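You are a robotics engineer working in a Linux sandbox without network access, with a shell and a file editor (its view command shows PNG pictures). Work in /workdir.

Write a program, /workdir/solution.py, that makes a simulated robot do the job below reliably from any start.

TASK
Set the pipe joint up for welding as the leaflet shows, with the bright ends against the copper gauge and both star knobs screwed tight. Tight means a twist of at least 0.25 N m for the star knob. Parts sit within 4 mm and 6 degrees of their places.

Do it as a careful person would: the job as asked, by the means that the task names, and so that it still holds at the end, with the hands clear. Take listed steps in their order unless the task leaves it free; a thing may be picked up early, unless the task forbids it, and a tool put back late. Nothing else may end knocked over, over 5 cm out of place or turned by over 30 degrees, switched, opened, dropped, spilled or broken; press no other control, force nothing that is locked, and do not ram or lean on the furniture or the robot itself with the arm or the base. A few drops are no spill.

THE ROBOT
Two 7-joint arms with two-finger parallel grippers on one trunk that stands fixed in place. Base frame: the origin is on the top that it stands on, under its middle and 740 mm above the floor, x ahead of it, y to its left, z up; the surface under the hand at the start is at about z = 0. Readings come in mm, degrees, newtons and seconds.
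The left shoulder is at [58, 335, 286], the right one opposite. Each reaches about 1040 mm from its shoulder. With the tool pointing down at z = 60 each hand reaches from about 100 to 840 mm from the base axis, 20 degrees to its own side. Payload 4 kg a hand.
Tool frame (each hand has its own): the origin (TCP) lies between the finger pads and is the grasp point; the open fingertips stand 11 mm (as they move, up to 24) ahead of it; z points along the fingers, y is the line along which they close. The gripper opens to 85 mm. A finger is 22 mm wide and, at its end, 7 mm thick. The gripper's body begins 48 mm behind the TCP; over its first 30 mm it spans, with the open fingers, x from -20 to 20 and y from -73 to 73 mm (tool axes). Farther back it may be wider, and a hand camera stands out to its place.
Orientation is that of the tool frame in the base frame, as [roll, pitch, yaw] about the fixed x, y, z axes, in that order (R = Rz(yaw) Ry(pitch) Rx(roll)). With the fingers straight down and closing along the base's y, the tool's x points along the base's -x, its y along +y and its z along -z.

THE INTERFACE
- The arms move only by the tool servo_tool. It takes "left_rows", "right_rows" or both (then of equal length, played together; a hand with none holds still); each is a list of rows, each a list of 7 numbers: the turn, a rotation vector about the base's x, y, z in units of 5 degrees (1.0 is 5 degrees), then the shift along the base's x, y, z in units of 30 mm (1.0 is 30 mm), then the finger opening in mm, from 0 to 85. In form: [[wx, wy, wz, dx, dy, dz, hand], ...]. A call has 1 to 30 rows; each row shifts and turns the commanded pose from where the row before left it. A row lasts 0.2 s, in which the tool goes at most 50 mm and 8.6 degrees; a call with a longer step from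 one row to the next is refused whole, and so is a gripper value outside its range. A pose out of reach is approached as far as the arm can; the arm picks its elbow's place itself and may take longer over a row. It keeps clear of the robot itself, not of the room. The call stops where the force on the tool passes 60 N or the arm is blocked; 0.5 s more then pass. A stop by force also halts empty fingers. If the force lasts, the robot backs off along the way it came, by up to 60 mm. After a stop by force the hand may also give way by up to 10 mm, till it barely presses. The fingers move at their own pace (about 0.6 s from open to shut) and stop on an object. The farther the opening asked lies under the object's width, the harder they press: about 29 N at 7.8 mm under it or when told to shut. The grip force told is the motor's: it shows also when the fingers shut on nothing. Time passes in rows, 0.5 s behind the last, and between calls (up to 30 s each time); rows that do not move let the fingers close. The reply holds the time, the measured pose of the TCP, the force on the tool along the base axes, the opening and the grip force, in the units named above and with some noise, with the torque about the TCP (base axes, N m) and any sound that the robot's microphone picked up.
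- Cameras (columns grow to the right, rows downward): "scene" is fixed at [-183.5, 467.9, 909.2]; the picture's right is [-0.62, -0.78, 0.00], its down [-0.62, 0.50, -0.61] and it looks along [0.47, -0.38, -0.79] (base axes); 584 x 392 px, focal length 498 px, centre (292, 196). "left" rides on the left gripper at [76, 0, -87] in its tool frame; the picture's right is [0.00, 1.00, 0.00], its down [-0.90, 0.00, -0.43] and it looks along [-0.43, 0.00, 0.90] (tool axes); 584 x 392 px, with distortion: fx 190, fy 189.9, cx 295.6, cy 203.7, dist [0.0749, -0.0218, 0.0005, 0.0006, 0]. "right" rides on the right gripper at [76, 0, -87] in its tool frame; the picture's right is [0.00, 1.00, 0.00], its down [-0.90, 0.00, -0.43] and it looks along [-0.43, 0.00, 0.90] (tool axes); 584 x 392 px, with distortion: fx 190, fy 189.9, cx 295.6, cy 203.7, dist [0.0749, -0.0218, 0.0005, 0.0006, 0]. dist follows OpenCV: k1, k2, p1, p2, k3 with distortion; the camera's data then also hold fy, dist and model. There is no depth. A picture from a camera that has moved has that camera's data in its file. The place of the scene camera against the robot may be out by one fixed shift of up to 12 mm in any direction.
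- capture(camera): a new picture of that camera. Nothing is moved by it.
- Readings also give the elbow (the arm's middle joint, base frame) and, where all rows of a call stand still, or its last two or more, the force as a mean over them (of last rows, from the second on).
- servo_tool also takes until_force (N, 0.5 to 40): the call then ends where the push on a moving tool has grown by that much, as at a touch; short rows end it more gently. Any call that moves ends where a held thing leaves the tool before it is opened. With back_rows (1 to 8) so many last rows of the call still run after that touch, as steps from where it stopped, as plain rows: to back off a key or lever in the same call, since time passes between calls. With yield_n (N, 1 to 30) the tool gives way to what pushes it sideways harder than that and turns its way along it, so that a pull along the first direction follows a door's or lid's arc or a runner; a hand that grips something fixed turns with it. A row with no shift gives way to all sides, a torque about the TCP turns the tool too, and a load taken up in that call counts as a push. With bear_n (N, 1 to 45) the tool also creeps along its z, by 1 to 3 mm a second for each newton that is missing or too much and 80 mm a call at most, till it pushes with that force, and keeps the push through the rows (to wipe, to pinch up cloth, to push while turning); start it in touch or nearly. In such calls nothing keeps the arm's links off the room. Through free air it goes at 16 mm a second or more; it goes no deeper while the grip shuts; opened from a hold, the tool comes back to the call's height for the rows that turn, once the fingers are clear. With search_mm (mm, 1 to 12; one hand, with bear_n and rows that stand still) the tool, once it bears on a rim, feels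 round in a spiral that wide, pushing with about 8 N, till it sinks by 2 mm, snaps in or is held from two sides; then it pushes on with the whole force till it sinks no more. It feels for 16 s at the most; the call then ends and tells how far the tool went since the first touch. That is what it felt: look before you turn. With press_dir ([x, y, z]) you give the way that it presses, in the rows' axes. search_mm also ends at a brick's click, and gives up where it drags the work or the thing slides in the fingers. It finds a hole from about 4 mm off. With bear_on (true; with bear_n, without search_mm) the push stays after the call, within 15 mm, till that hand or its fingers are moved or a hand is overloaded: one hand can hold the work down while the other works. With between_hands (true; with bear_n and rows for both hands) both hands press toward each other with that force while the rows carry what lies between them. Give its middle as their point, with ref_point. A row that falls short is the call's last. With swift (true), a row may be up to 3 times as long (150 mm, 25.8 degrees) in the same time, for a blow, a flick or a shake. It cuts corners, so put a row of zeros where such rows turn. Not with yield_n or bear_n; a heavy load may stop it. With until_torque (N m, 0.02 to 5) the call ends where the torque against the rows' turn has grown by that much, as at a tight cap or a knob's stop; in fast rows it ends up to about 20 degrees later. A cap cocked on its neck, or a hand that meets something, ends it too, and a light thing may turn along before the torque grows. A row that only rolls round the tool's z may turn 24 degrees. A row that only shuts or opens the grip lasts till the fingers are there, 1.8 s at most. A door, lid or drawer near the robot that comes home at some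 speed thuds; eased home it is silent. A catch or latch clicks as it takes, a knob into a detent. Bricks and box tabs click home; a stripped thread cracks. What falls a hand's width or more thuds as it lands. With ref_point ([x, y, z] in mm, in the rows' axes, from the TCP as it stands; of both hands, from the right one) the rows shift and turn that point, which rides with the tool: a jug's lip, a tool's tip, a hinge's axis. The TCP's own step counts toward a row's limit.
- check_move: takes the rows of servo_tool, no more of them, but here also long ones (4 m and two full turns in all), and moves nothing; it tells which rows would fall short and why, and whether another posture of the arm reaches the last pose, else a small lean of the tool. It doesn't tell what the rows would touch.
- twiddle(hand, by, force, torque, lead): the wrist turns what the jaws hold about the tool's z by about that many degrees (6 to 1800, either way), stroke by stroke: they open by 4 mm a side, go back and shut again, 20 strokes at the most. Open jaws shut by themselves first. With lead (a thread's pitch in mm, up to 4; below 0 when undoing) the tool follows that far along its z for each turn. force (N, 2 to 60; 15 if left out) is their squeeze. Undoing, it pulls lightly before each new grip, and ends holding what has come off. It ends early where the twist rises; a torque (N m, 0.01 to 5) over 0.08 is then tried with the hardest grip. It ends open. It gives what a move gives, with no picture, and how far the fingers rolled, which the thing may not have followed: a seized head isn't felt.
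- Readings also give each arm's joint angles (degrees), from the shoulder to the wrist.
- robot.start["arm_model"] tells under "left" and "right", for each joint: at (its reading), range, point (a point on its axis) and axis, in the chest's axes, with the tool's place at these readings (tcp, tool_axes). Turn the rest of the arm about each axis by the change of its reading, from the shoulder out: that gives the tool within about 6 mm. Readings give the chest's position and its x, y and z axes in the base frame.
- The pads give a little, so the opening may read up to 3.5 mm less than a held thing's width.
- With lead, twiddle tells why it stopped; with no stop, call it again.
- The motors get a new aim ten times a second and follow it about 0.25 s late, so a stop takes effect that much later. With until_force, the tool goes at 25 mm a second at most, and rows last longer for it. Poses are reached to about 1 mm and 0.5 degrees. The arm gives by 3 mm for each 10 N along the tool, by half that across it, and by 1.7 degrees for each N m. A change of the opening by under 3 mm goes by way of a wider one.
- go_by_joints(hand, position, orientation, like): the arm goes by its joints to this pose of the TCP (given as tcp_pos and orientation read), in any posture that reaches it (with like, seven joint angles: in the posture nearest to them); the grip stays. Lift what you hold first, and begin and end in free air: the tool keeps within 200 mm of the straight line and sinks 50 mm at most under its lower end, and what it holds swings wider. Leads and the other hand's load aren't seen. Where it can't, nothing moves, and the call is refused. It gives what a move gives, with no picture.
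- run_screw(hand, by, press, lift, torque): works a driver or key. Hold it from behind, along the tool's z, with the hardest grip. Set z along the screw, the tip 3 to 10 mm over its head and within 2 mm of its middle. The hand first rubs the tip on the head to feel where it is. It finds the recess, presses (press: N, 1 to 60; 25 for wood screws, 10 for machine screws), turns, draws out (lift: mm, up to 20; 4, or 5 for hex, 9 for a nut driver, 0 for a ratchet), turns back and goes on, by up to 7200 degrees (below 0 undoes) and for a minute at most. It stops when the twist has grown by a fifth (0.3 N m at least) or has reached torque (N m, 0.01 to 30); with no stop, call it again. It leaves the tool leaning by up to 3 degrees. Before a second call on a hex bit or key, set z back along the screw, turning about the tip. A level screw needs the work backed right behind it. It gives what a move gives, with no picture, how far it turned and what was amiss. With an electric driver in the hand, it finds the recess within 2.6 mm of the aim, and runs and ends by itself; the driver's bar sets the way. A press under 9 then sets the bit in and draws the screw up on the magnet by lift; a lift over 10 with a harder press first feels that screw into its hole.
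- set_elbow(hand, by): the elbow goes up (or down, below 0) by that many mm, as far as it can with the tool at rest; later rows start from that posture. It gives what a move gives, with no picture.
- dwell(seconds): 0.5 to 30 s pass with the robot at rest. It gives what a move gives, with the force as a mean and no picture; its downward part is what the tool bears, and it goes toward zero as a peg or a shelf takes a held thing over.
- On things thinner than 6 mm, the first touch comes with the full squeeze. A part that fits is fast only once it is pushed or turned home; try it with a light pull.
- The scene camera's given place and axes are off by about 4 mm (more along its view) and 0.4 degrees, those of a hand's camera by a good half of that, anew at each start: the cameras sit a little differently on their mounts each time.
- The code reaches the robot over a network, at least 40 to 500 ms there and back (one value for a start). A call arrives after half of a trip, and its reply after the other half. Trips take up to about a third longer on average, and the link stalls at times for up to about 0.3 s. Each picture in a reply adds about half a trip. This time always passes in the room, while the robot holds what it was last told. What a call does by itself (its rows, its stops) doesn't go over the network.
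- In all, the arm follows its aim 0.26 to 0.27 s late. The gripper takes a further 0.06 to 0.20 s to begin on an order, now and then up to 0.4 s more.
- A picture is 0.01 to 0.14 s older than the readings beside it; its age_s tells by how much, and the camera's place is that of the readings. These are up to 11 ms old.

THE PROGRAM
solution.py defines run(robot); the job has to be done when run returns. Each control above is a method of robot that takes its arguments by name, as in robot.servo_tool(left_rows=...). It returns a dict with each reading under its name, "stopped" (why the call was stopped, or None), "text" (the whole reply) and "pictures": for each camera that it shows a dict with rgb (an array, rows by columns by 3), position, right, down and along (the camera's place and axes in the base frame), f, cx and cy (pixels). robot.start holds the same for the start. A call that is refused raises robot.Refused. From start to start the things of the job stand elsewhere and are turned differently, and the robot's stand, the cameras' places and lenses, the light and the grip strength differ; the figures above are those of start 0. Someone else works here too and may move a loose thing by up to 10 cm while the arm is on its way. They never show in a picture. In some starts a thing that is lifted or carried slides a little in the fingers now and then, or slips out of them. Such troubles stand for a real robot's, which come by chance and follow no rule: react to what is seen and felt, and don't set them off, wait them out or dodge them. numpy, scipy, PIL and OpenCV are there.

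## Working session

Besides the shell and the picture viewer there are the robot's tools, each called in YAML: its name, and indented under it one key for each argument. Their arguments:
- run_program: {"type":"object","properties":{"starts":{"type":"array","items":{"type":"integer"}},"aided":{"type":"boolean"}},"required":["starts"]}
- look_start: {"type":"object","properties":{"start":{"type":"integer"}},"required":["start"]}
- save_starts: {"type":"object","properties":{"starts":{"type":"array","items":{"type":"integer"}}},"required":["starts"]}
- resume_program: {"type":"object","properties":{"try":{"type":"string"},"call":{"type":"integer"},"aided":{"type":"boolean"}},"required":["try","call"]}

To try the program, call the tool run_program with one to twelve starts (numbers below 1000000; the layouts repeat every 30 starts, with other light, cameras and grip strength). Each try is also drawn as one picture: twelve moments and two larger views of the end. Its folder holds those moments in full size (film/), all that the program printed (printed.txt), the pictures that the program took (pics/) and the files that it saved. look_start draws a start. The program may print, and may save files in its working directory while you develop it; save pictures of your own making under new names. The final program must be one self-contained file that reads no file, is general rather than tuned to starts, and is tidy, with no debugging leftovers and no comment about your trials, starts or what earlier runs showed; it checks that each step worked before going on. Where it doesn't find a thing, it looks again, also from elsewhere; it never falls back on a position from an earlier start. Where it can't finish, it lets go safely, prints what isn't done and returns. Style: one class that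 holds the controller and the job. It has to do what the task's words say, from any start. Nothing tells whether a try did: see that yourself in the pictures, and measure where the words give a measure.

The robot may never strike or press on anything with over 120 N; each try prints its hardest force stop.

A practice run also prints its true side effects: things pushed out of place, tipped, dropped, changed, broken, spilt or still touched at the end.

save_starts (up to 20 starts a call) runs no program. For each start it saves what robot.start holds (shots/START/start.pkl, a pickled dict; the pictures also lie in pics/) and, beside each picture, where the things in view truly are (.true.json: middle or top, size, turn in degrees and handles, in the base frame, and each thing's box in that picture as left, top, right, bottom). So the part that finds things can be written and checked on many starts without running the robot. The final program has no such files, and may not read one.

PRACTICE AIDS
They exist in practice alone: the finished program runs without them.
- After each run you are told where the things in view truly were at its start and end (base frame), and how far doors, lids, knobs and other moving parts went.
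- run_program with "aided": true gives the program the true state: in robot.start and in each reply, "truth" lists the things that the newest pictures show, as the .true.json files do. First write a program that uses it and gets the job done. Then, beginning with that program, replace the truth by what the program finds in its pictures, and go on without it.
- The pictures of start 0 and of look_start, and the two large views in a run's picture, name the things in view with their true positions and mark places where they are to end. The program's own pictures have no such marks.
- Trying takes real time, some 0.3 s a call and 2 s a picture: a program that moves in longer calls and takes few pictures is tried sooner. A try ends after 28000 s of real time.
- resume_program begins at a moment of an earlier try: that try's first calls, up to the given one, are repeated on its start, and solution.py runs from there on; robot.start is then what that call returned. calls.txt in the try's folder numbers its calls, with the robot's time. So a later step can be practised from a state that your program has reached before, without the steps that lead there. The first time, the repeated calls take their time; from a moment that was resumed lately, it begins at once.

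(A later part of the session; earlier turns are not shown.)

```bash
cd /workdir && wc -l src/*.py && cat src/e_job.py | sed -n 1,420p
```

```text
  168 src/a_geom.py
  268 src/b_models.py
  338 src/c_vision.py
   81 src/d_world.py
  839 src/e_job.py
  115 src/z_dev.py
 1809 total


# ---------------------------------------------------------------- the job

OTHER = {"left": "right", "right": "left"}
SIGHTS = unit(np.array([(u, v, 1) for u in (0, -0.6, 0.6) for v in (-0.15, -0.55)]))
SURVEY = np.array([(-170, 0, 0), (-190, 300, 0), (-20, 420, 0), (130, 330, 0),
                   (110, 0, 0), (130, -330, 0), (-20, -420, 0), (-190, -300, 0)], float)
OVER_LEAFLET = box((340,), (-130, 130), (0,))
STANDOFF = 40
SURE = 0.62
MOVE_FEE = 8
PATIENCE = 24


class PipeJointJob:
    """Finds the fixture and its parts with the cameras and puts the joint together."""

    def __init__(self, robot):
        self.robot = robot
        self.readings = robot.start
        self.opening = dict.fromkeys(HANDS, 85.0)
        self.held = dict.fromkeys(HANDS)
        self.tints = {}
        self.mounts = {camera: np.eye(4) for camera in HANDS + ("scene",)}
        self.plate, self.has_bearings, self.sure = None, False, SURE
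        self.loose, self.placed, self.decoys, self.tried = [], [], [], []
        self.heights = np.full(CELLS.shape[:2], UNSEEN, np.float32)
        self.views = [self.view_of(camera, picture) for camera, picture in robot.start["pictures"].items()]
        self.fine = self.field = self.margins = self.parking = None
        self.update_map(self.views)

    # ------------------------------------------------------------ moving

    def command(self, control, **arguments):
        """Calls a control of the robot and keeps its readings; returns why it stopped, if it did."""
        self.readings = getattr(self.robot, control)(**arguments)
        return self.readings["stopped"]

    def tool(self, hand):
        return tool_pose(self.readings, hand)

    def joints(self, hand):
        return np.array(self.readings[hand + "_joint angles"], float)

    def balls(self, hand, joints=None):
        """An arm from above its shoulder on, with what it holds, as it stands or in one or many postures."""
        joints = self.joints(hand) if joints is None else joints
        centres, radii = arm_balls(hand, joints)
        load = self.held[hand]
        if load is not None:
            corners = apply(arm_frames(hand, joints)[2] @ load.hold, load.kind.bounds)
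            centres, radii = np.concatenate([centres, corners], -2), np.r_[radii, np.full(8, 10)]
        return centres[..., 3:, :], radii[3:]

    def room_for(self, hand, joints, other):
        """The least gap between an arm and the room or the balls of the other arm."""
        balls = self.balls(hand, joints)
        return np.minimum(room_around(self.field, balls), gap_between(balls, other) - 15)

    def route(self, hand, goal):
        """Postures that lead to a goal clear of everything, or None."""
        nodes, other = waypoints(hand, self.joints(hand), goal), self.balls(OTHER[hand])
        rooms = self.room_for(hand, nodes, other)

        def clear(steps, wanted):
            near_ends = rooms[:2] - 6 + wanted / 60 * np.abs(steps[:, None] - nodes[:2]).max(2)
            return self.room_for(hand, steps, other) > np.minimum(near_ends.min(1), wanted)

        for wanted in (20, 5) if rooms[1] > -10 else ():
            usable = clear(nodes, wanted)
            lengths = (cdist(nodes, nodes, w=(2, 2, 1, 1, 0.5, 0.5, 0.2)) + 30) * np.outer(usable, usable)
            for _ in range(150):
                following, path = dijkstra(lengths, indices=1, return_predecessors=True)[1], [0]
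                if following[0] < 0:
                    break
                while path[-1] != 1:
                    path.append(following[path[-1]])
                blocked = [(a, b) for a, b in zip(path, path[1:]) if not clear(np.linspace(
                    nodes[a], nodes[b], int(np.abs(nodes[b] - nodes[a]).max() / 2.5) + 2), wanted).all()]
                if not blocked:
                    return nodes[path]
                for a, b in blocked:
                    lengths[a, b] = lengths[b, a] = 0
        return None

    def follow(self, hand, path):
        """Goes through postures by the joints, in short hops."""
        for a, b in zip(path, path[1:]):
            for joints in np.linspace(a, b, int(np.abs(b - a)[:6].max() / 55) + 2)[1:]:
                pose = arm_frames(hand, joints)[2]
                angles = Rotation.from_matrix(pose[:3, :3]).as_euler("xyz", degrees=True)
                stopped = self.command("go_by_joints", hand=hand, position=pose[:3, 3].tolist(),
                                       orientation=angles.tolist(), like=joints.tolist())
                if stopped:
                    raise RuntimeError(f"the {hand} arm was stopped on its way: {stopped}")

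    def rest(self, hand):
        """Folds an arm up, after the other one if that lies across its way."""
        for each in (hand, OTHER[hand], hand):
            done = np.abs(self.parking[each] - self.joints(each))[[1, 3, 5]].max() < 10
            path = None if done else self.route(each, self.parking[each])
            if path is not None:
                self.follow(each, path)
            if each == hand and (done or path is not None):
                return
        raise RuntimeError(f"the {hand} arm has no clear way to its rest")

    def travel(self, hand, tool):
        """Brings the tool to a pose in free air; an idle arm that is in the way folds up first."""
        if tool is None:
            raise RuntimeError(f"there is no room for the {hand} hand")
        goal, other = posture(hand, tool), OTHER[hand]
        path = self.route(hand, goal)
        crowded = gap_between(self.balls(hand, goal), self.balls(other)) < 60
        crossed = (self.tool(other)[1, 3] - tool[1, 3]) * SIDE[hand] > 0
        if (path is None or crowded or crossed) and self.held[other] is None:
            self.rest(other)
            path = self.route(hand, goal)
        if path is None:
            raise RuntimeError(f"the {hand} arm has no clear way")
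        self.follow(hand, path)

    def glide(self, hand, goal, step=30.0, **guards):
        """Moves the tool straight to a pose, by rows of that many mm; returns why it stopped, if it did."""
        now = self.tool(hand)
        way, spin = goal[:3, 3] - now[:3, 3], rotvec(goal @ inv(now))
        count = int(max(norm(way) / step, norm(spin) / 6)) + 1
        row = [*(spin / count / 5).tolist(), *(way / count / 30).tolist(), self.opening[hand]]
        for done in range(0, count, 30):
            stopped = self.command("servo_tool", **{hand + "_rows": [row] * min(30, count - done)}, **guards)
            if stopped:
                return stopped
        return None

    def align(self, hand, goal, step=30.0, **guards):
        """Glides to a pose in free air and corrects what is left."""
        for _ in range(3):
            stopped = self.glide(hand, goal, step, **guards)
            if stopped:
                raise RuntimeError(f"the {hand} hand was stopped: {stopped}")
            distance, angle = apart(self.tool(hand), goal)
            if distance < 0.5 and angle < 0.35:
                return
        if distance > 3 or angle > 2:
            raise RuntimeError(f"the {hand} hand fell short of its aim")

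    def set_fingers(self, hand, opening):
        self.opening[hand] = float(min(opening, 85))
        self.command("servo_tool", **{hand + "_rows": [[0, 0, 0, 0, 0, 0, self.opening[hand]]] * 2})

    def press_down(self, hand, force, **extras):
        rows = [[0, 0, 0, 0, 0, 0, self.opening[hand]]] * 4
        self.command("servo_tool", **{hand + "_rows": rows}, bear_n=force, press_dir=[0, 0, -1], **extras)

    def clear_above(self, hand, tool, least=0):
        """The lowest pose over this one at which the arm and its load are free to travel, or None."""
        tools = np.array([shift(z=height) @ tool for height in range(least, 260, 15)])
        joints = posture(hand, tools)
        reached = np.logical_and.accumulate(np.isfinite(joints[:, 0]))
        free = room_around(self.field, self.balls(hand, joints[reached])) > 10
        return tools[free.argmax()] if free.any() else None

    def rise(self, hand):
        """Lifts the hand, and what it holds, straight up into free air."""
        if room_around(self.field, self.balls(hand)) > 5:
            return
        tool = self.tool(hand)
        above = self.clear_above(hand, tool)
        stopped = self.glide(hand, shift(z=80) @ tool if above is None else above, 20)
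        if stopped:
            raise RuntimeError(f"the {hand} hand was stopped as it rose: {stopped}")

    def let_go(self, hand, opening):
        """Opens the fingers a little, draws them back along their line and rises."""
        self.set_fingers(hand, opening)
        self.held[hand] = None
        self.glide(hand, self.tool(hand) @ shift(z=-STANDOFF), 12)
        self.rise(hand)

    # ------------------------------------------------------------ looking

    def view_of(self, camera, picture):
        """A picture with its camera's pose, its colours and the pixels that the robot leaves free."""
        rgb = np.ascontiguousarray(picture["rgb"], np.uint8)
        table = table_pixels(rgb)
        if len(table) > self.tints.get(camera, (200, None))[0]:
            colour = np.median(table, axis=0)
            self.tints[camera] = len(table), TABLE_TINT * colour[1] / colour
        lens = np.array([[picture["f"], 0, picture["cx"]], [0, picture.get("fy", picture["f"]), picture["cy"]], [0, 0, 1]])
        view = SimpleNamespace(camera=camera, rgb=rgb, screens=(), lens=lens, dist=np.array(picture.get("dist", np.zeros(5)), float),
                               nominal=camera_pose(picture), pose=camera_pose(picture) @ self.mounts[camera],
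                               colours=colour_maps(rgb.astype(np.float32), self.tints.get(camera, (0, np.ones(3)))[1]))
        view.free = np.where(silhouette(view, robot_solids(self.readings, camera), 2), 0, 255).astype(np.uint8)
        plate = silhouette(view, [] if self.plate is None else [apply(self.plate, PLATE)], 2)
        view.colours["iron"] = np.where(plate, view.colours["grey"].clip(max=127), view.colours["grey"])
        return view

    def look(self, camera):
        return self.view_of(camera, self.robot.capture(camera=camera)["pictures"][camera])

    def viewpoints(self, point, distance, slant, hands, earlier):
        """Tool poses from which a camera sees a point, the best first: (hand, pose, joints, eye)."""
        yaw, lean, sight, farther = (grid.ravel() for grid in np.meshgrid(
            range(0, 360, 30), range(-60, 46, 15), range(len(SIGHTS)), (1, 1.25, 1.6)))
        tools = pointing_down(yaw, lean)
        cameras = tools @ CAMERA_IN_TOOL
        rays = np.einsum("nij,nj->ni", cameras[:, :3, :3], SIGHTS[sight])
        eyes = point - distance * farther[:, None] * rays
        tools[:, :3, 3] = eyes - cameras[:, :3, 3]
        costs = ((angle_of(-rays[:, 2]) - slant) / 15) ** 2 + 3 * (1 - SIGHTS[sight, 2]) + (lean / 60) ** 2 + 5 * (farther - 1)
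        for view in earlier:
            costs += 4 * np.exp(-(norm(rays - unit(point - view.pose[:3, 3]), axis=1) / 0.6) ** 2)
            costs += (cameras[:, :3, 0] @ view.pose[:3, 0]).clip(0) ** 2
        options = []
        for hand in hands:
            joints = posture(hand, tools)
            way = np.abs(joints - self.joints(hand))
            totals = costs + strain(joints) + way.max(1) / 120 + way[:, 0] / 60
            options += [(totals[i], hand, tools[i], joints[i], eyes[i]) for i in np.flatnonzero(totals < 20)]
        return [option[1:] for option in sorted(options, key=FIRST)]

    def inspect(self, point, distance, slant, hands=HANDS, earlier=()):
        """Pictures a point from about that distance and slant, unlike the earlier views; None if it cannot."""
        others = {hand: self.balls(OTHER[hand], None if self.held[OTHER[hand]] else self.parking[OTHER[hand]]) for hand in hands}
        tries = 0
        for hand, tool, joints, eye in self.viewpoints(point, distance, slant, hands, earlier):
            line = np.linspace(eye, point + 100 * unit(eye - point), 12), np.zeros(12)
            hidden = (height_under(self.fine, line[0]) > np.maximum(line[0][:, 2], UNSEEN)).any()
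            if hidden or gap_between(line, others[hand]) < 5 or self.room_for(hand, joints, others[hand]) < 15:
                continue
            try:
                self.travel(hand, tool)
                if self.held[OTHER[hand]] is None and gap_between(line, self.balls(OTHER[hand])) < 50:
                    self.rest(OTHER[hand])
                return self.look(hand)
            except (RuntimeError, self.robot.Refused) as trouble:
                tries += 1
                self.note(trouble)
                if tries > 3:
                    break
        return None

    def note(self, *what):
        pass

    def update_map(self, views=(), without=None):
        """Takes new views into the map and puts the fixture and the parts on it; the fingers may come near one part."""
        parts = self.loose + self.placed
        for view in views:
            carve(self.heights, view, self.plate, parts)
        fixed = STANDS + [apply(self.plate, solid) for solid in [PLATE] + FITTINGS if self.plate is not None]
        self.fine = relief(self.heights, fixed + solids_of(part for part in parts if part is not without))
        self.field = distance_field(self.fine if without is None else relief(self.heights, fixed + solids_of(parts)))
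        self.margins = list(itertools.accumulate((2, 3, 5), lambda fine, by: cv2.dilate(fine, disc(by)), initial=self.fine))[1:]
        folded = FOLDED + np.outer(range(-60, 41, 20), np.eye(7)[0])
        self.parking = {hand: folded[np.argmax(room_around(self.field, self.balls(hand, folded)).clip(max=30)
                                               - np.abs(folded[:, 0] + 20) / 10)] for hand in HANDS}

    def survey(self, spots, distance):
        """Pictures these spots from above."""
        for spot in spots:
            view = self.inspect(np.r_[spot[:2], 0], distance, 10)
            if view is not None:
                self.views.append(view)
                self.update_map([view])

    def find_plate(self):
        for spots in ([], [(330, 0)], [(330, -300)], [(330, 300)], [(550, -150), (550, 150)]):
            self.survey(spots, 420)
            rough = guess_plate(self.views)
            if rough is None:
                continue
            self.survey([rough[:3, 3]], 380)
            self.plate = guess_plate(self.views[-1:])
            if self.plate is not None:
                self.update_map(self.views[-1:])
                return
        raise RuntimeError("the fixture plate was not found")

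    def calibrate(self):
        """Measures the plate's pose, and how the cameras sit on the hands, by the plate's holes."""
        sightings = []
        for hand in HANDS:
            views = []
            for x, y in ((0, 0), (-20, 40), (-20, -40), (20, 0), (0, 0)):
                view = self.inspect(apply(self.plate, (x, y, 0)), 230, 20, [hand], views)
                if view is not None:
                    views.append(view)
                    sightings.append((view, *measure_holes(view, self.plate)))
                if sum(len(holes) >= 8 for each, holes, _ in sightings if each.camera == hand) == 3:
                    break
            self.views += views
        if sum(len(holes) >= 8 for _, holes, _ in sightings) < 2:
            raise RuntimeError("the plate's holes could not be measured")
        rough, spread = self.plate, np.r_[20, 20, 0.15, 0.03, 0.03, 5, np.tile([3, 3, 3, 0.3, 0.3, 0.3], 2)]

        def misfit(values):
            self.plate = rough @ nudge(values[:6])
            self.mounts.update(left=nudge(values[6:12]), right=nudge(values[12:]))
            for view in self.views:
                view.pose = view.nominal @ self.mounts[view.camera]
            gaps = [(project(view, apply(self.plate, holes)) - pixels).ravel() for view, holes, pixels in sightings]
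            return np.r_[np.concatenate(gaps) / 0.5, values / spread]

        solved = least_squares(misfit, np.zeros(18), loss="soft_l1", x_scale=spread)
        gaps = misfit(solved.x)
        self.note("calibrated", [len(h) for _, h, _ in sightings], solved.x, round(np.sqrt(np.mean(gaps[:-18] ** 2)) * 0.5, 2), self.plate[:3, 3], heading(self.plate[:2, 0]))

    def screens(self, point, but):
        """The solids near a point that can hide a part."""
        others = [part for part in self.loose + self.placed
                  if all(part is not other for other in but) and norm(middle_of(part.kind, part.pose) - point) < 160]
        near_plate = norm(self.plate[:3, 3] - point) < 260
        return solids_of(others) + [apply(self.plate, solid) for solid in [PLATE] + FITTINGS if near_plate]

    def missing(self, kind, parts):
        return len(kind.places) - sum(part.kind is kind for part in parts)

    def take_stock(self, kinds, views, newest):
        """Searches pictures for those parts that are not accounted for; returns whether all are now."""
        lowest = cv2.erode(self.fine, np.ones((81, 81)))

        def could_lie_at(spot):
            return height_under(lowest, spot) <= PLATE_TOP + 1 and height_under(self.fine, spot) <= UNSEEN and (
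                np.abs(apply(inv(self.plate), spot)[:2]) < (450, 700)).all()

        for kind in kinds:
            if not self.missing(kind, self.loose + self.placed):
                continue
            for part in search(kind, views, newest, could_lie_at, thorough=self.has_bearings):
                decoys = [decoy for decoy in self.decoys if decoy.kind is kind and part.score < 0.8]
                if part.score > self.sure and self.missing(kind, self.loose + self.placed) and not any(
                        overlap(part, other) for other in self.loose + self.placed + decoys):
                    self.loose.insert(0, part)
                    self.note("found", kind.name, middle_of(kind, part.pose), round(part.score, 2))
        return not any(self.missing(kind, self.loose + self.placed) for kind in kinds)

    def hunt(self, kinds, views):
        """Adds pictures of the bench from ever new sides until all parts of these kinds are found; returns if they are."""
        newest = len(views)
        for spot in apply(self.plate, np.vstack([SURVEY, SURVEY])):
            if newest and self.take_stock(kinds, views, newest):
                return True
            view = self.inspect(spot, 330, 30, HANDS, nearest_views(views, spot, 3))
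            newest = int(view is not None)
            views += [view] * newest
        return False

    def sighting(self, part, views):
        """A loose part as the views show it, or None; less proof is needed where it was seen before."""
        kind, spot = part.kind, middle_of(part.kind, part.pose)
        views = screened(views, self.screens(spot, [other for other in self.loose if other.kind is kind]))
        others = [other for other in self.loose + self.placed if other is not part]
        for thorough in (False, True):
            found = search(kind, views, 2, lambda at: norm(at - spot) < 200, thorough, [part.pose])
            self.note("locate", kind.name, thorough, spot, [(middle_of(kind, each.pose), round(each.score, 2)) for each in found[:3]])
            for each in sorted(found, key=lambda each: misplaced(kind, each.pose, part.pose)):
                known = thorough and part.score > 0 and misplaced(kind, each.pose, part.pose)[0] < 15
                if each.score > min(self.sure, SURE - 0.1 * known) and not any(overlap(each, other) for other in others):
                    return each
        return None

    def locate(self, part):
        """Measures a loose part from close by, and from new sides; from farther off while it is not where expected."""
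        fresh = 0
        for _ in range(6):
            spot = middle_of(part.kind, part.pose)
            view = self.inspect(spot, 200 if part.score else 280, 30, HANDS, part.views[-4:])
            if view is None:
                part.score = 0
                break
            part.views, fresh = part.views[-4:] + [view], fresh + 1
            if fresh < 2:
                continue
            seen = self.sighting(part, part.views[-min(fresh, 3):])
            expected, part.score = part.score, seen.score if seen else 0
            if seen:
                part.pose, fresh = seen.pose, 1
                if expected and norm(middle_of(part.kind, part.pose) - spot) < 40:
                    self.refresh_map(part, part.views[-2:])
                    return
        if not part.score:
            self.loose = [other for other in self.loose if other is not part]
            self.decoys.append(part)
        raise RuntimeError(f"the {part.kind.name} is not where it was expected")

    def refresh_map(self, part, views):
        """Maps the ground round a part anew, in case something has been put there."""
        near = np.nonzero(norm(CELLS - middle_of(part.kind, part.pose)[:2], axis=2) < 90)
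        ground = np.c_[CELLS[near], self.heights[near]]
        seen = tuple(index[np.all([visible(view, ground) for view in views], axis=0)] for index in near)
        self.heights[seen] = np.maximum(self.heights[seen], 45)
        self.update_map(views, without=part)

    # ------------------------------------------------------------ planning

    def crowding(self, hand, tool, width, opening):
        """A cost for how near the hand comes to things at a pose and on its way there; endless if it would touch."""
        points = np.vstack([apply(tool @ shift(z=-back), hand_points(width, opening)) for back in (0, STANDOFF / 2, STANDOFF)])
        free = sum(over(margin, points) for margin in self.margins)
        if not free or np.isnan(posture(hand, np.array([tool, shift(z=110) @ tool]))).any():
            return np.inf
        centres, radii = (values[3:] for values in arm_balls(hand, posture(hand, tool)))
        if (room_around(self.field, (centres[:-7], radii[:-7])) < 5
                or gap_between((centres, radii), arm_balls(OTHER[hand], self.parking[OTHER[hand]])) < 10
                or self.clear_above(hand, tool @ shift(z=-STANDOFF)) is None):
            return np.inf
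        tried = sum(4 for other, pose in self.tried if other == hand and np.less(apart(pose, tool), (8, 20)).all())
        return (3, 0.7, 0)[free - 1] + tried

    def best_stance(self, hand, tools, width, spares, extras=0):
        """The cheapest of these tool poses in which the hand fits: (cost, pose, opening); the cost is endless if none is."""
        costs, best = awkwardness(hand, tools) + extras, (np.inf, None, None)
        for index, (rank, spare) in itertools.product(np.argsort(costs), enumerate(spares)):
            cost, opening = costs[index] + rank ** 2, min(width + spare, 85)
            if cost < best[0]:
                best = min(best, (cost + self.crowding(hand, tools[index], width, opening), tools[index], opening), key=FIRST)
        return best
```

```bash
cd /workdir && sed -n 420,839p src/e_job.py
```

```text
    def rough_costs(self, kind, pose, fine):
        """The least that each grasp (all holds of one hand, then of the other) can cost on a part at a pose."""
        tools = pose @ kind.twins[:, None] @ kind.holds.tools
        twins, holds = np.nonzero(tools[..., 2, 2] < 0.05)
        costs = np.full((2, *tools.shape[:2]), np.inf)
        costs[:, twins, holds] = [awkwardness(hand, tools[twins, holds]) for hand in HANDS]
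        twins, holds = np.nonzero(np.isfinite(costs).any(0))
        costs[:, twins, holds] += np.where(over(fine, apply(tools[twins, holds], kind.holds.corners[holds])), 0, np.inf)
        return costs.min(1).ravel()

    def first_move(self, part, rests, limit):
        """The first of the cheapest moves that take a part to an open place, by way of these rests if need be."""
        kind, holds, places = part.kind, part.kind.holds, self.open_places(part.kind)
        poses, ends = [part.pose] + places + rests, [False] + [True] * len(places) + [False] * len(rests)
        grasps = list(itertools.product(HANDS, range(len(holds.costs))))
        fees = [MOVE_FEE + holds.costs[hold] + norm(part.pose[:2, 3] - SHOULDER[hand][:2]) / 250 for hand, hold in grasps]
        costs, stances = np.array([self.rough_costs(kind, pose, self.margins[0]) for pose in poses]), {}
        while True:
            total, chain = cheapest_chain(costs, np.array(fees), ends)
            unchecked = [step for step in chain if step not in stances]
            if total > limit:
                return None
            if not unchecked:
                break
            pose, grasp = step = min(unchecked)
            hand, hold = grasps[grasp]
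            stances[step] = self.best_stance(hand, poses[pose] @ kind.twins @ holds.tools[hold], holds.widths[hold],
                                             (7,) if ends[pose] else (18, 9, 5))
            costs[step] = stances[step][0]
        (hand, hold), (_, pick, opening), put = grasps[chain[0][1]], stances[chain[0]], stances[chain[1]][1]
        in_tool = inv(holds.tools[hold])
        self.note("plan", kind.name, hand, len(chain) // 2, np.array([total] + [costs[step] for step in chain]), holds.widths[hold], opening, pick[:3, 2], put[:3, 2], len(stances))
        return SimpleNamespace(kind=kind, hand=hand, hold=in_tool, width=holds.widths[hold], depth=holds.depths[hold],
                               opening=opening, pick=pick, source=pick @ in_tool, goal=put @ in_tool,
                               final=len(chain) == 2, tries=0)

    def plan(self, part):
        """A handy move straight to a part's place, or else the best one by way of the table; None if there is none."""
        return self.first_move(part, [], MOVE_FEE + 13) or self.first_move(part, self.rests(part.kind, part.kind.rests), 90)

    def open_places(self, kind):
        """The poses in which a part of this kind is still wanted on the plate."""
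        return [self.plate @ place for place in kind.places if not any(
            part.kind is kind and misplaced(kind, part.pose, self.plate @ place)[0] < 20 for part in self.placed)]

    def rests(self, kind, ups):
        """Poses in which a part can lie, with these directions up, on free patches of the table."""
        room = CELL * ndimage.distance_transform_edt(self.fine[::CELL, ::CELL] == 0)
        reach = np.array([norm(CELLS - SHOULDER[hand][:2], axis=2) for hand in HANDS])
        merit = np.minimum(room, 90) - 0.3 * (np.abs(reach - 460) - 100).clip(0).min(0) - reach.max(0) / 20
        free, poses = (room > norm(kind.corners - kind.middle, axis=1).max() + 10) & (CELLS[..., 0] > 100), []
        for _ in range(5):
            if free.any():
                spot = CELLS[free][merit[free].argmax()]
                free &= norm(CELLS - spot, axis=2) > 150
                poses += [shift(*spot) @ turn(z=yaw) @ lying(kind, up) for up in ups for yaw in range(0, 360, 30)]
        return poses

    def aim(self, hand, goals):
        """The handiest tool pose that puts the held part, as it now sits in the fingers, at one of the goals, or None."""
        load, now = self.held[hand], self.tool(hand)
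        tools = (np.reshape(goals, (-1, 1, 4, 4)) @ load.kind.twins @ inv(load.hold)).reshape(-1, 4, 4)
        turns = angle_of(((tools[:, :3, :3] * now[:3, :3]).sum((1, 2)) - 1) / 2)
        tool = self.best_stance(hand, shift(z=3) @ tools, load.width, (4,),
                                turns / 15 + norm(tools[:, :2, 3] - now[:2, 3], axis=1) / 30)[1]
        return None if tool is None else shift(z=-3) @ tool

    # ------------------------------------------------------------ handling

    def still_holds(self, hand):
        return abs(self.readings[hand + "_opening"] - self.held[hand].width + 0.5) < min(4.5, 0.5 * self.held[hand].width)

    def check_hold(self, hand):
        if not self.still_holds(hand):
            raise RuntimeError(f"the {self.held[hand].kind.name} is not in the {hand} hand as it was")

    def approach(self, hand, part, tool, opening):
        """Brings the hand to just short of a pose at a part, and takes a last look at that."""
        standoff = tool @ shift(z=-STANDOFF)
        self.tried.append((hand, tool))
        self.travel(hand, self.clear_above(hand, standoff))
        self.set_fingers(hand, opening)
        self.align(hand, standoff, until_force=8)
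        views = screened([self.look(hand)], self.screens(middle_of(part.kind, part.pose), [part]))
        seen = fit(part.kind, part.pose, views, (3, 3, 0.2, 0.2, 0.2, 2), reaches=(6, 4, 2, 2))
        score = agreement(part.kind, seen, views * 2)
        self.note("last look", np.array(misplaced(part.kind, seen, part.pose)), round(score, 2))
        if part.doubts < 3 and (score < self.sure - 0.25 or misplaced(part.kind, seen, part.pose)[0] > 3.5):
            part.doubts += 1
            raise RuntimeError(f"the {part.kind.name} is no longer where it was")

    def pick_up(self, part, move):
        """Takes a part and lifts it; where the grip would be shallow, the fingertips go on until they touch."""
        hand = move.hand
        self.approach(hand, part, move.pick, move.opening)
        stopped = self.glide(hand, move.pick, 5, until_force=4)
        if not stopped and apart(self.tool(hand), move.pick)[0] > 1.5:
            stopped = self.glide(hand, move.pick, 2, until_force=4)
        if apart(self.tool(hand), move.pick)[0] > 6:
            self.let_go(hand, move.opening)
            raise RuntimeError(f"the fingers did not get round the {part.kind.name}: {stopped}")
        if stopped:
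            self.glide(hand, self.tool(hand) @ shift(z=-1.5))
        if move.depth < 2:
            self.glide(hand, move.pick @ shift(z=3.5 - move.depth), 0.7, until_force=2)
        error = (inv(self.tool(hand)) @ move.pick)[:3, 3]
        self.set_fingers(hand, 0)
        move.hold = shift(error[0], 0, error[2]) @ move.hold
        self.held[hand] = move
        self.note("gripped", self.readings[hand + "_opening"], self.readings[hand + "_gripper_force"], error, self.readings[hand + "_ft_force"])
        if not self.still_holds(hand):
            self.let_go(hand, move.opening)
            raise RuntimeError(f"the grip on the {part.kind.name} failed")
        stopped = self.glide(hand, shift(z=24) @ self.tool(hand), 5, until_force=25)
        if stopped and self.still_holds(hand):
            self.let_go(hand, move.opening)
            raise RuntimeError(f"the {part.kind.name} did not come up: {stopped}")
        self.loose = [other for other in self.loose if other is not part]
        self.update_map()
        self.rise(hand)

    def pushes(self, part, flat):
        """The ways to move a part to where it can be taken, the best first: (hand, start of the shut fingers, shift)."""
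        points, corners = apply(part.pose, part.kind.filling), apply(part.pose, part.kind.corners)
        middle, low, top = middle_of(part.kind, part.pose), corners[:, 2].min(), corners[:, 2].max()
        along = heading(np.linalg.eigh(np.cov(points[:, :2].T))[1][:, 1])
        headings = np.r_[along + np.arange(0, 360, 22.5), heading(self.plate[:2, 0]) + np.arange(0, 360, 90)]
        fingers = pointing_down(*box(range(0, 360, 90), (0, -25, 25), (0,)).T[:2]) @ shift(z=-fingertip(0))
        around, options = cv2.dilate(self.fine, np.ones((51, 51))), []
        for frame, far in itertools.product(shift(*middle[:2]) @ about(2, headings), (30, 50, 75)):
            way = far * frame[:3, 0]
            track = points + np.linspace(0, 1, 7)[:, None, None] * way
            blocked = (height_under(self.fine, track) > track[..., 2] + 4).mean(1)
            cost = 100 * (blocked.max() - blocked[0]) + 8 * (height_under(around, track[-1]) > low + 5).mean() - far / 50
            if cost > 25:
                continue
            cost += min(self.rough_costs(part.kind, shift(*way) @ part.pose, self.margins[1]).min(), 10)
            behind = apply(inv(frame), corners)[:, 0].min() - 15
            tips = [(0, 0, top + 6)] if flat else box((behind,), (0, -6, 6), np.arange(low + 3, top - 4, 4))
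            for hand, tip in itertools.product(HANDS, tips):
                starts = frame @ shift(*tip) @ fingers
                costs = cost + norm((tip[1], tip[2] - middle[2])) / 6 + awkwardness(hand, starts)
                options += [(each, hand, start, way) for each, start in zip(costs, starts) if each < 35]
        return [option[1:] for option in sorted(options, key=FIRST)]

    def push_clear(self, part):
        """Pushes a part that no hand can get round toward free ground; a flat one is dragged by its top."""
        flat = np.ptp(apply(part.pose, part.kind.corners)[:, 2]) < 9
        for hand, start, way in self.pushes(part, flat):
            if all(self.crowding(hand, shift(*share * way) @ start, 0, 0) < 7 for share in np.linspace(0, 1, 5)):
                break
        else:
            self.loose.sort(key=lambda other: other is part)
            raise RuntimeError(f"no hand can take the {part.kind.name}")
        self.note("push", part.kind.name, hand, start[:3, 3], start[:3, 2], way)
        self.approach(hand, part, start, 0)
        self.align(hand, start, 5, until_force=4)
        if flat:
            self.press_down(hand, 5)
        guards = {"bear_n": 5, "press_dir": [0, 0, -1]} if flat else {}
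        self.glide(hand, shift(*way + 8 * unit(way) * (not flat)) @ self.tool(hand), 3, until_force=15, **guards)
        self.note("pushed", (self.tool(hand) - start)[:3, 3], self.readings[hand + "_ft_force"], self.readings["stopped"])
        part.pose = shift(*way) @ part.pose
        self.update_map()
        self.let_go(hand, 0)

    def measure_hold(self, hand):
        """Measures with both hands' cameras how a part sits in the fingers; from more sides if it seems to have slid."""
        load, sides = self.held[hand], []
        kind, tool = load.kind, self.tool(hand)
        last, own = tool @ load.hold, SimpleNamespace(pose=tool @ CAMERA_IN_TOOL)
        for _ in range(3):
            side = self.inspect(middle_of(kind, last) - (0, 0, 15), 220, 62, [OTHER[hand]], [own] + sides)
            sides += [side] * (side is not None)
            views = screened(sides[-2:] + [self.look(hand)], self.screens(last[:3, 3], []))
            self.check_hold(hand)
            score, pose = fit_in_fingers(kind, [last, tool @ load.hold], tool @ shift(z=fingertip(load.width) - 8), views)
            steady, last = np.less(misplaced(kind, pose, last), (5, 7)).all(), pose
            self.note("in hand", len(views), round(score, 2), middle_of(kind, inv(tool) @ pose) - middle_of(kind, load.hold), rotvec(inv(tool) @ pose @ inv(load.hold)))
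            if score > 0.5 and steady:
                break
        if score < 0.38:
            raise RuntimeError(f"the {kind.name} cannot be made out in the fingers")
        load.hold = inv(tool) @ pose

    def carry(self, hand):
        """Brings the held part over its goal."""
        load = self.held[hand]
        self.travel(hand, self.clear_above(hand, load.goal @ inv(load.hold), load.kind.entry + 5))
        self.check_hold(hand)

    def insert(self, hand, home):
        """Lowers the held part from over its place until the tool is at home, feeling for the holes if need be."""
        kind = self.held[hand].kind
        self.align(hand, shift(z=max((self.tool(hand) - home)[2, 3], kind.entry + 10)) @ home)
        self.align(hand, shift(z=kind.entry + 4) @ home, 10, until_force=6)
        self.sink(hand, home[2, 3] - 3, 4)
        for force, extras in (8, {}), (8, {}), (10, {"search_mm": 4}):
            self.press_down(hand, force, **extras)
            self.note("pressed", extras, self.tool(hand)[:3, 3] - home[:3, 3], self.readings[hand + "_ft_force"])
            if (self.tool(hand) - home)[2, 3] < 3.5:
                return
        raise RuntimeError(f"the {kind.name} does not go into its place")

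    def lay_pipe(self, hand, home):
        """Lowers the held pipe between gauge and pin, giving way to both; the second one closes the joint up."""
        inward = self.held[hand].goal[:3, 2]
        beside = shift(*-10 * inward) @ home
        self.align(hand, shift(z=max((self.tool(hand) - home)[2, 3], PIPE.entry + 10)) @ beside)
        self.align(hand, shift(z=PIPE.entry + 4) @ beside, 10, until_force=6)
        self.align(hand, shift(z=PIPE.entry + 2) @ home, 3)
        for force in (3, 3, 3, 4, 6, 8, 10):
            self.sink(hand, home[2, 3] - 4, force)
            if (self.tool(hand) - home)[2, 3] < 3.5:
                break
            push = np.dot(self.readings[hand + "_ft_force"], inward)
            self.glide(hand, shift(*np.clip(0.3 * push, -1, 1) * inward) @ self.tool(hand))
        else:
            raise RuntimeError("the pipe does not go into its vee block")
        if self.missing(PIPE, self.placed) == 1:
            self.glide(hand, shift(z=0.8) @ self.tool(hand))
            stopped = self.glide(hand, shift(*3.5 * inward) @ self.tool(hand), 0.25, until_force=2)
            self.note("closed", bool(stopped), (self.tool(hand) - home)[:3, 3] @ inward, self.readings[hand + "_ft_force"])
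        self.press_down(hand, 6)
        self.note("pressed", self.tool(hand)[:3, 3] - home[:3, 3], (self.tool(hand) - home)[:3, 3] @ inward, self.readings[hand + "_ft_force"])

    def sink(self, hand, height, force):
        """Lowers the tool toward a height until the held part touches."""
        self.check_hold(hand)
        self.glide(hand, shift(z=height - self.tool(hand)[2, 3]) @ self.tool(hand), 2, until_force=force)
        self.note("touch", round(self.tool(hand)[2, 3] - height, 1), self.readings[hand + "_ft_force"])
        self.check_hold(hand)

    def put_in_place(self, hand):
        """Sets the held part in its place and checks that it sits there."""
        load = self.held[hand]
        self.carry(hand)
        self.measure_hold(hand)
        home = self.aim(hand, self.open_places(load.kind))
        load.final = home is not None
        if load.final:
            load.goal = home @ load.hold
        if not load.final or apart(home, self.tool(hand))[1] > 25 or norm((home - self.tool(hand))[:2, 3]) > 40:
            raise RuntimeError(f"the {load.kind.name} has slid in the fingers")
        (self.lay_pipe if load.kind is PIPE else self.insert)(hand, home)
        part = part_at(load.kind, load.goal, 1)
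        self.placed.append(part)
        self.update_map()
        self.let_go(hand, load.width + 7)
        self.confirm(part)

    def sits_right(self, part, views):
        """Whether the views show a part at its place, rather than high above it or the wrong way round."""
        kind = part.kind
        clear = screened(views, self.screens(middle_of(kind, part.pose), [part]))
        starts = [shift(z=height) @ part.pose for height in (0, 8, 16)] + [part.pose @ turn(x=180)] * (kind is PIPE)
        fits = [fit(kind, start, clear, (2, 2, 2, 2, 2, 2), reaches=(6, 4, 2, 2)) for start in starts]
        scores = [agreement(kind, pose, clear) + 0.05 * (pose is fits[0]) for pose in fits]
        distance, angle = misplaced(kind, fits[np.argmax(scores)], part.pose)
        self.note("verify", kind.name, np.round(100 * np.array(scores)), middle_of(kind, fits[np.argmax(scores)]) - middle_of(kind, part.pose), round(angle, 1))
        return max(scores) > self.sure - 0.12 and distance < 4 and angle < 5

    def confirm(self, part):
        """Checks a placed part, from further sides if need be; one that sits wrong counts as loose again."""
        views = [self.look(camera) for camera in HANDS]
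        for _ in range(4):
            if self.sits_right(part, views[-2:]):
                return
            view = self.inspect(middle_of(part.kind, part.pose), 190, 45, HANDS, views[-2:])
            views += [view] * (view is not None)
        self.placed = [other for other in self.placed if other is not part]
        self.loose.insert(0, part)
        raise RuntimeError(f"the {part.kind.name} does not sit in its place")

    def set_aside(self, hand):
        """Puts the held part down on the table as planned; else wherever it can lie, or where it came from."""
        load = self.held[hand]
        if load.tries > 1:
            as_held = (self.tool(hand) @ load.hold)[2, :3]
            choices = self.rests(load.kind, load.kind.rests), [load.source], self.rests(load.kind, [as_held])
            tool = next((tool for goals in choices if (tool := self.aim(hand, goals)) is not None), None)
            if tool is None:
                raise RuntimeError(f"there is no spot for the {load.kind.name}")
            load.goal = tool @ load.hold
        self.carry(hand)
        if self.attempt(self.measure_hold, hand) and (tool := self.aim(hand, [load.goal])) is not None:
            self.align(hand, shift(z=max((self.tool(hand) - tool)[2, 3], 20)) @ tool, until_force=8)
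        self.check_hold(hand)
        self.lower(hand)

    def lower(self, hand):
        """Lowers the held part until it touches, and lets go."""
        load = self.held[hand]
        self.glide(hand, shift(z=-self.tool(hand)[2, 3]) @ self.tool(hand), 3, until_force=3)
        self.press_down(hand, 4)
        self.loose.insert(0, part_at(load.kind, self.tool(hand) @ load.hold, 1))
        self.update_map()
        self.let_go(hand, load.width + 7)

    def put_down(self, hand):
        """Puts the held part in its place, else aside, else down where it is; a lost one is expected under the hand."""
        load = self.held[hand]
        load.tries += 1
        if not self.still_holds(hand):
            self.set_fingers(hand, 0)
            load.width, load.final = round(self.readings[hand + "_opening"]), False
        if load.width < 2:
            self.held[hand] = None
            spot = middle_of(load.kind, self.tool(hand) @ load.hold)
            spot[2] = np.median(height_under(self.fine, spot + circle(25, 0)).clip(max=60))
            self.loose.insert(0, part_at(load.kind, shift(*spot) @ lying(load.kind, load.kind.ups[0])))
        elif load.final and load.tries <= 5:
            self.put_in_place(hand)
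        elif load.tries <= 8:
            self.set_aside(hand)
        else:
            self.lower(hand)

    def fetch(self, kind):
        """Picks up a part of a kind, or pushes one to where it can be picked up; one that is missing is sought first."""
        if self.missing(kind, self.loose + self.placed) and not self.hunt([kind], []):
            self.sure, self.decoys = max(self.sure - 0.06, 0.44), []
        part = next((part for part in self.loose if part.kind is kind), None)
        if part is None:
            raise RuntimeError(f"no {kind.name} was found")
        self.locate(part)
        if any(np.less(misplaced(kind, part.pose, place), (2, 3)).all() for place in self.open_places(kind)):
            self.loose = [other for other in self.loose if other is not part]
            self.placed.append(part)
            self.update_map()
        elif (move := self.plan(part)) is None:
            self.push_clear(part)
        else:
            self.pick_up(part, move)

    def tighten(self, knob):
        """Screws a knob that sits on its stud down until it is tight; one that jams high up is undone again."""
        width = KNOB.holds.widths[0]
        self.update_map(without=knob)
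        tools = knob.pose @ shift(z=7) @ pointing_down(np.arange(0, 360, 15)) @ shift(z=-fingertip(width))
        options = [(*self.best_stance(hand, tools, width, (14,), np.abs(np.nan_to_num(posture(hand, tools)[:, 6])) / 40
                                      + norm((self.tool(hand) - knob.pose)[:3, 3]) / 200), hand) for hand in HANDS]
        _, tool, opening, hand = min(options, key=FIRST)
        if tool is None:
            raise RuntimeError("no hand can turn the star knob")
        self.tried.append((hand, tool))
        self.travel(hand, self.clear_above(hand, tool))
        self.set_fingers(hand, opening)
        self.align(hand, tool, 8, until_force=5)
        stopped, travel = None, 360 * THREAD_TRAVEL / THREAD_PITCH
        while not stopped and knob.turned < 2 * travel:
            stopped = self.command("twiddle", hand=hand, by=720, force=15, torque=KNOB_TORQUE, lead=THREAD_PITCH)
            knob.turned += 720 * (not stopped)
            self.note("twiddle", self.tool(hand)[:3, 3] - tool[:3, 3], self.joints(hand)[6], self.readings[hand + "_opening"], self.readings["text"].split("]]")[-1].replace("\n", "; "))
        knob.tight = "torque" in (stopped or "") and knob.turned > 0.6 * travel
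        if "torque" in (stopped or "") and not knob.tight:
            self.command("twiddle", hand=hand, by=-knob.turned - 720, force=30, lead=-THREAD_PITCH)
            self.press_down(hand, 5)
        self.update_map()
        self.let_go(hand, opening)
        if not knob.tight:
            knob.turned *= bool(stopped) and "torque" not in stopped
            self.confirm(knob)
            raise RuntimeError(f"the star knob is not tight: {stopped}")

    # ------------------------------------------------------------ the whole job

    def take_bearings(self):
        """Measures the plate, finds the parts and maps the bench."""
        self.find_plate()
        self.survey(apply(self.plate, SURVEY), 380)
        self.survey(apply(self.plate, OVER_LEAFLET), 420)
        self.calibrate()
        self.views = [view for view in self.views if view.camera != "scene"]
        self.hunt(LEAFLET_ORDER, self.views)
        self.heights[:] = UNSEEN
        self.update_map(self.views)
        self.views, self.has_bearings = [], True

    def open_steps(self):
        """What is still to do, in the order of the leaflet: (words, action, arguments)."""
        steps = [("find the plate and the parts", self.take_bearings)] * (not self.has_bearings)
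        steps += [(f"put the {load.kind.name} down", self.put_down, hand) for hand, load in self.held.items() if load]
        steps += [("tighten a star knob", self.tighten, part) for part in self.placed if part.kind is KNOB and not part.tight]
        return steps + [(f"place a {kind.name}", self.fetch, kind)
                        for kind in LEAFLET_ORDER for _ in range(self.missing(kind, self.placed))]

    def attempt(self, action, *arguments):
        """Does an action; returns whether it went through."""
        try:
            action(*arguments)
            return True
        except Exception as setback:
            print("setback:", setback)
            self.note("TROUBLE", setback)
            return False

    def run(self):
        """Works through the open steps for as long as they lead on, then frees the hands and folds the arms up."""
        most, patience = 0, PATIENCE
        while self.open_steps() and patience:
            if not self.attempt(*self.open_steps()[0][1:]):
                for hand in HANDS:
                    self.attempt(self.rise, hand)
            done = len(self.placed) + sum(part.tight for part in self.placed)
            if done > most:
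                most, patience, self.sure = done, PATIENCE, SURE
            patience -= 1
        for hand in HANDS:
            for _ in range(10):
                if self.held[hand] is not None:
                    self.attempt(self.put_down, hand)
            self.attempt(self.rest, hand)
        for step in self.open_steps():
            print("not done:", step[0])


def run(robot):
    PipeJointJob(robot).run()
```

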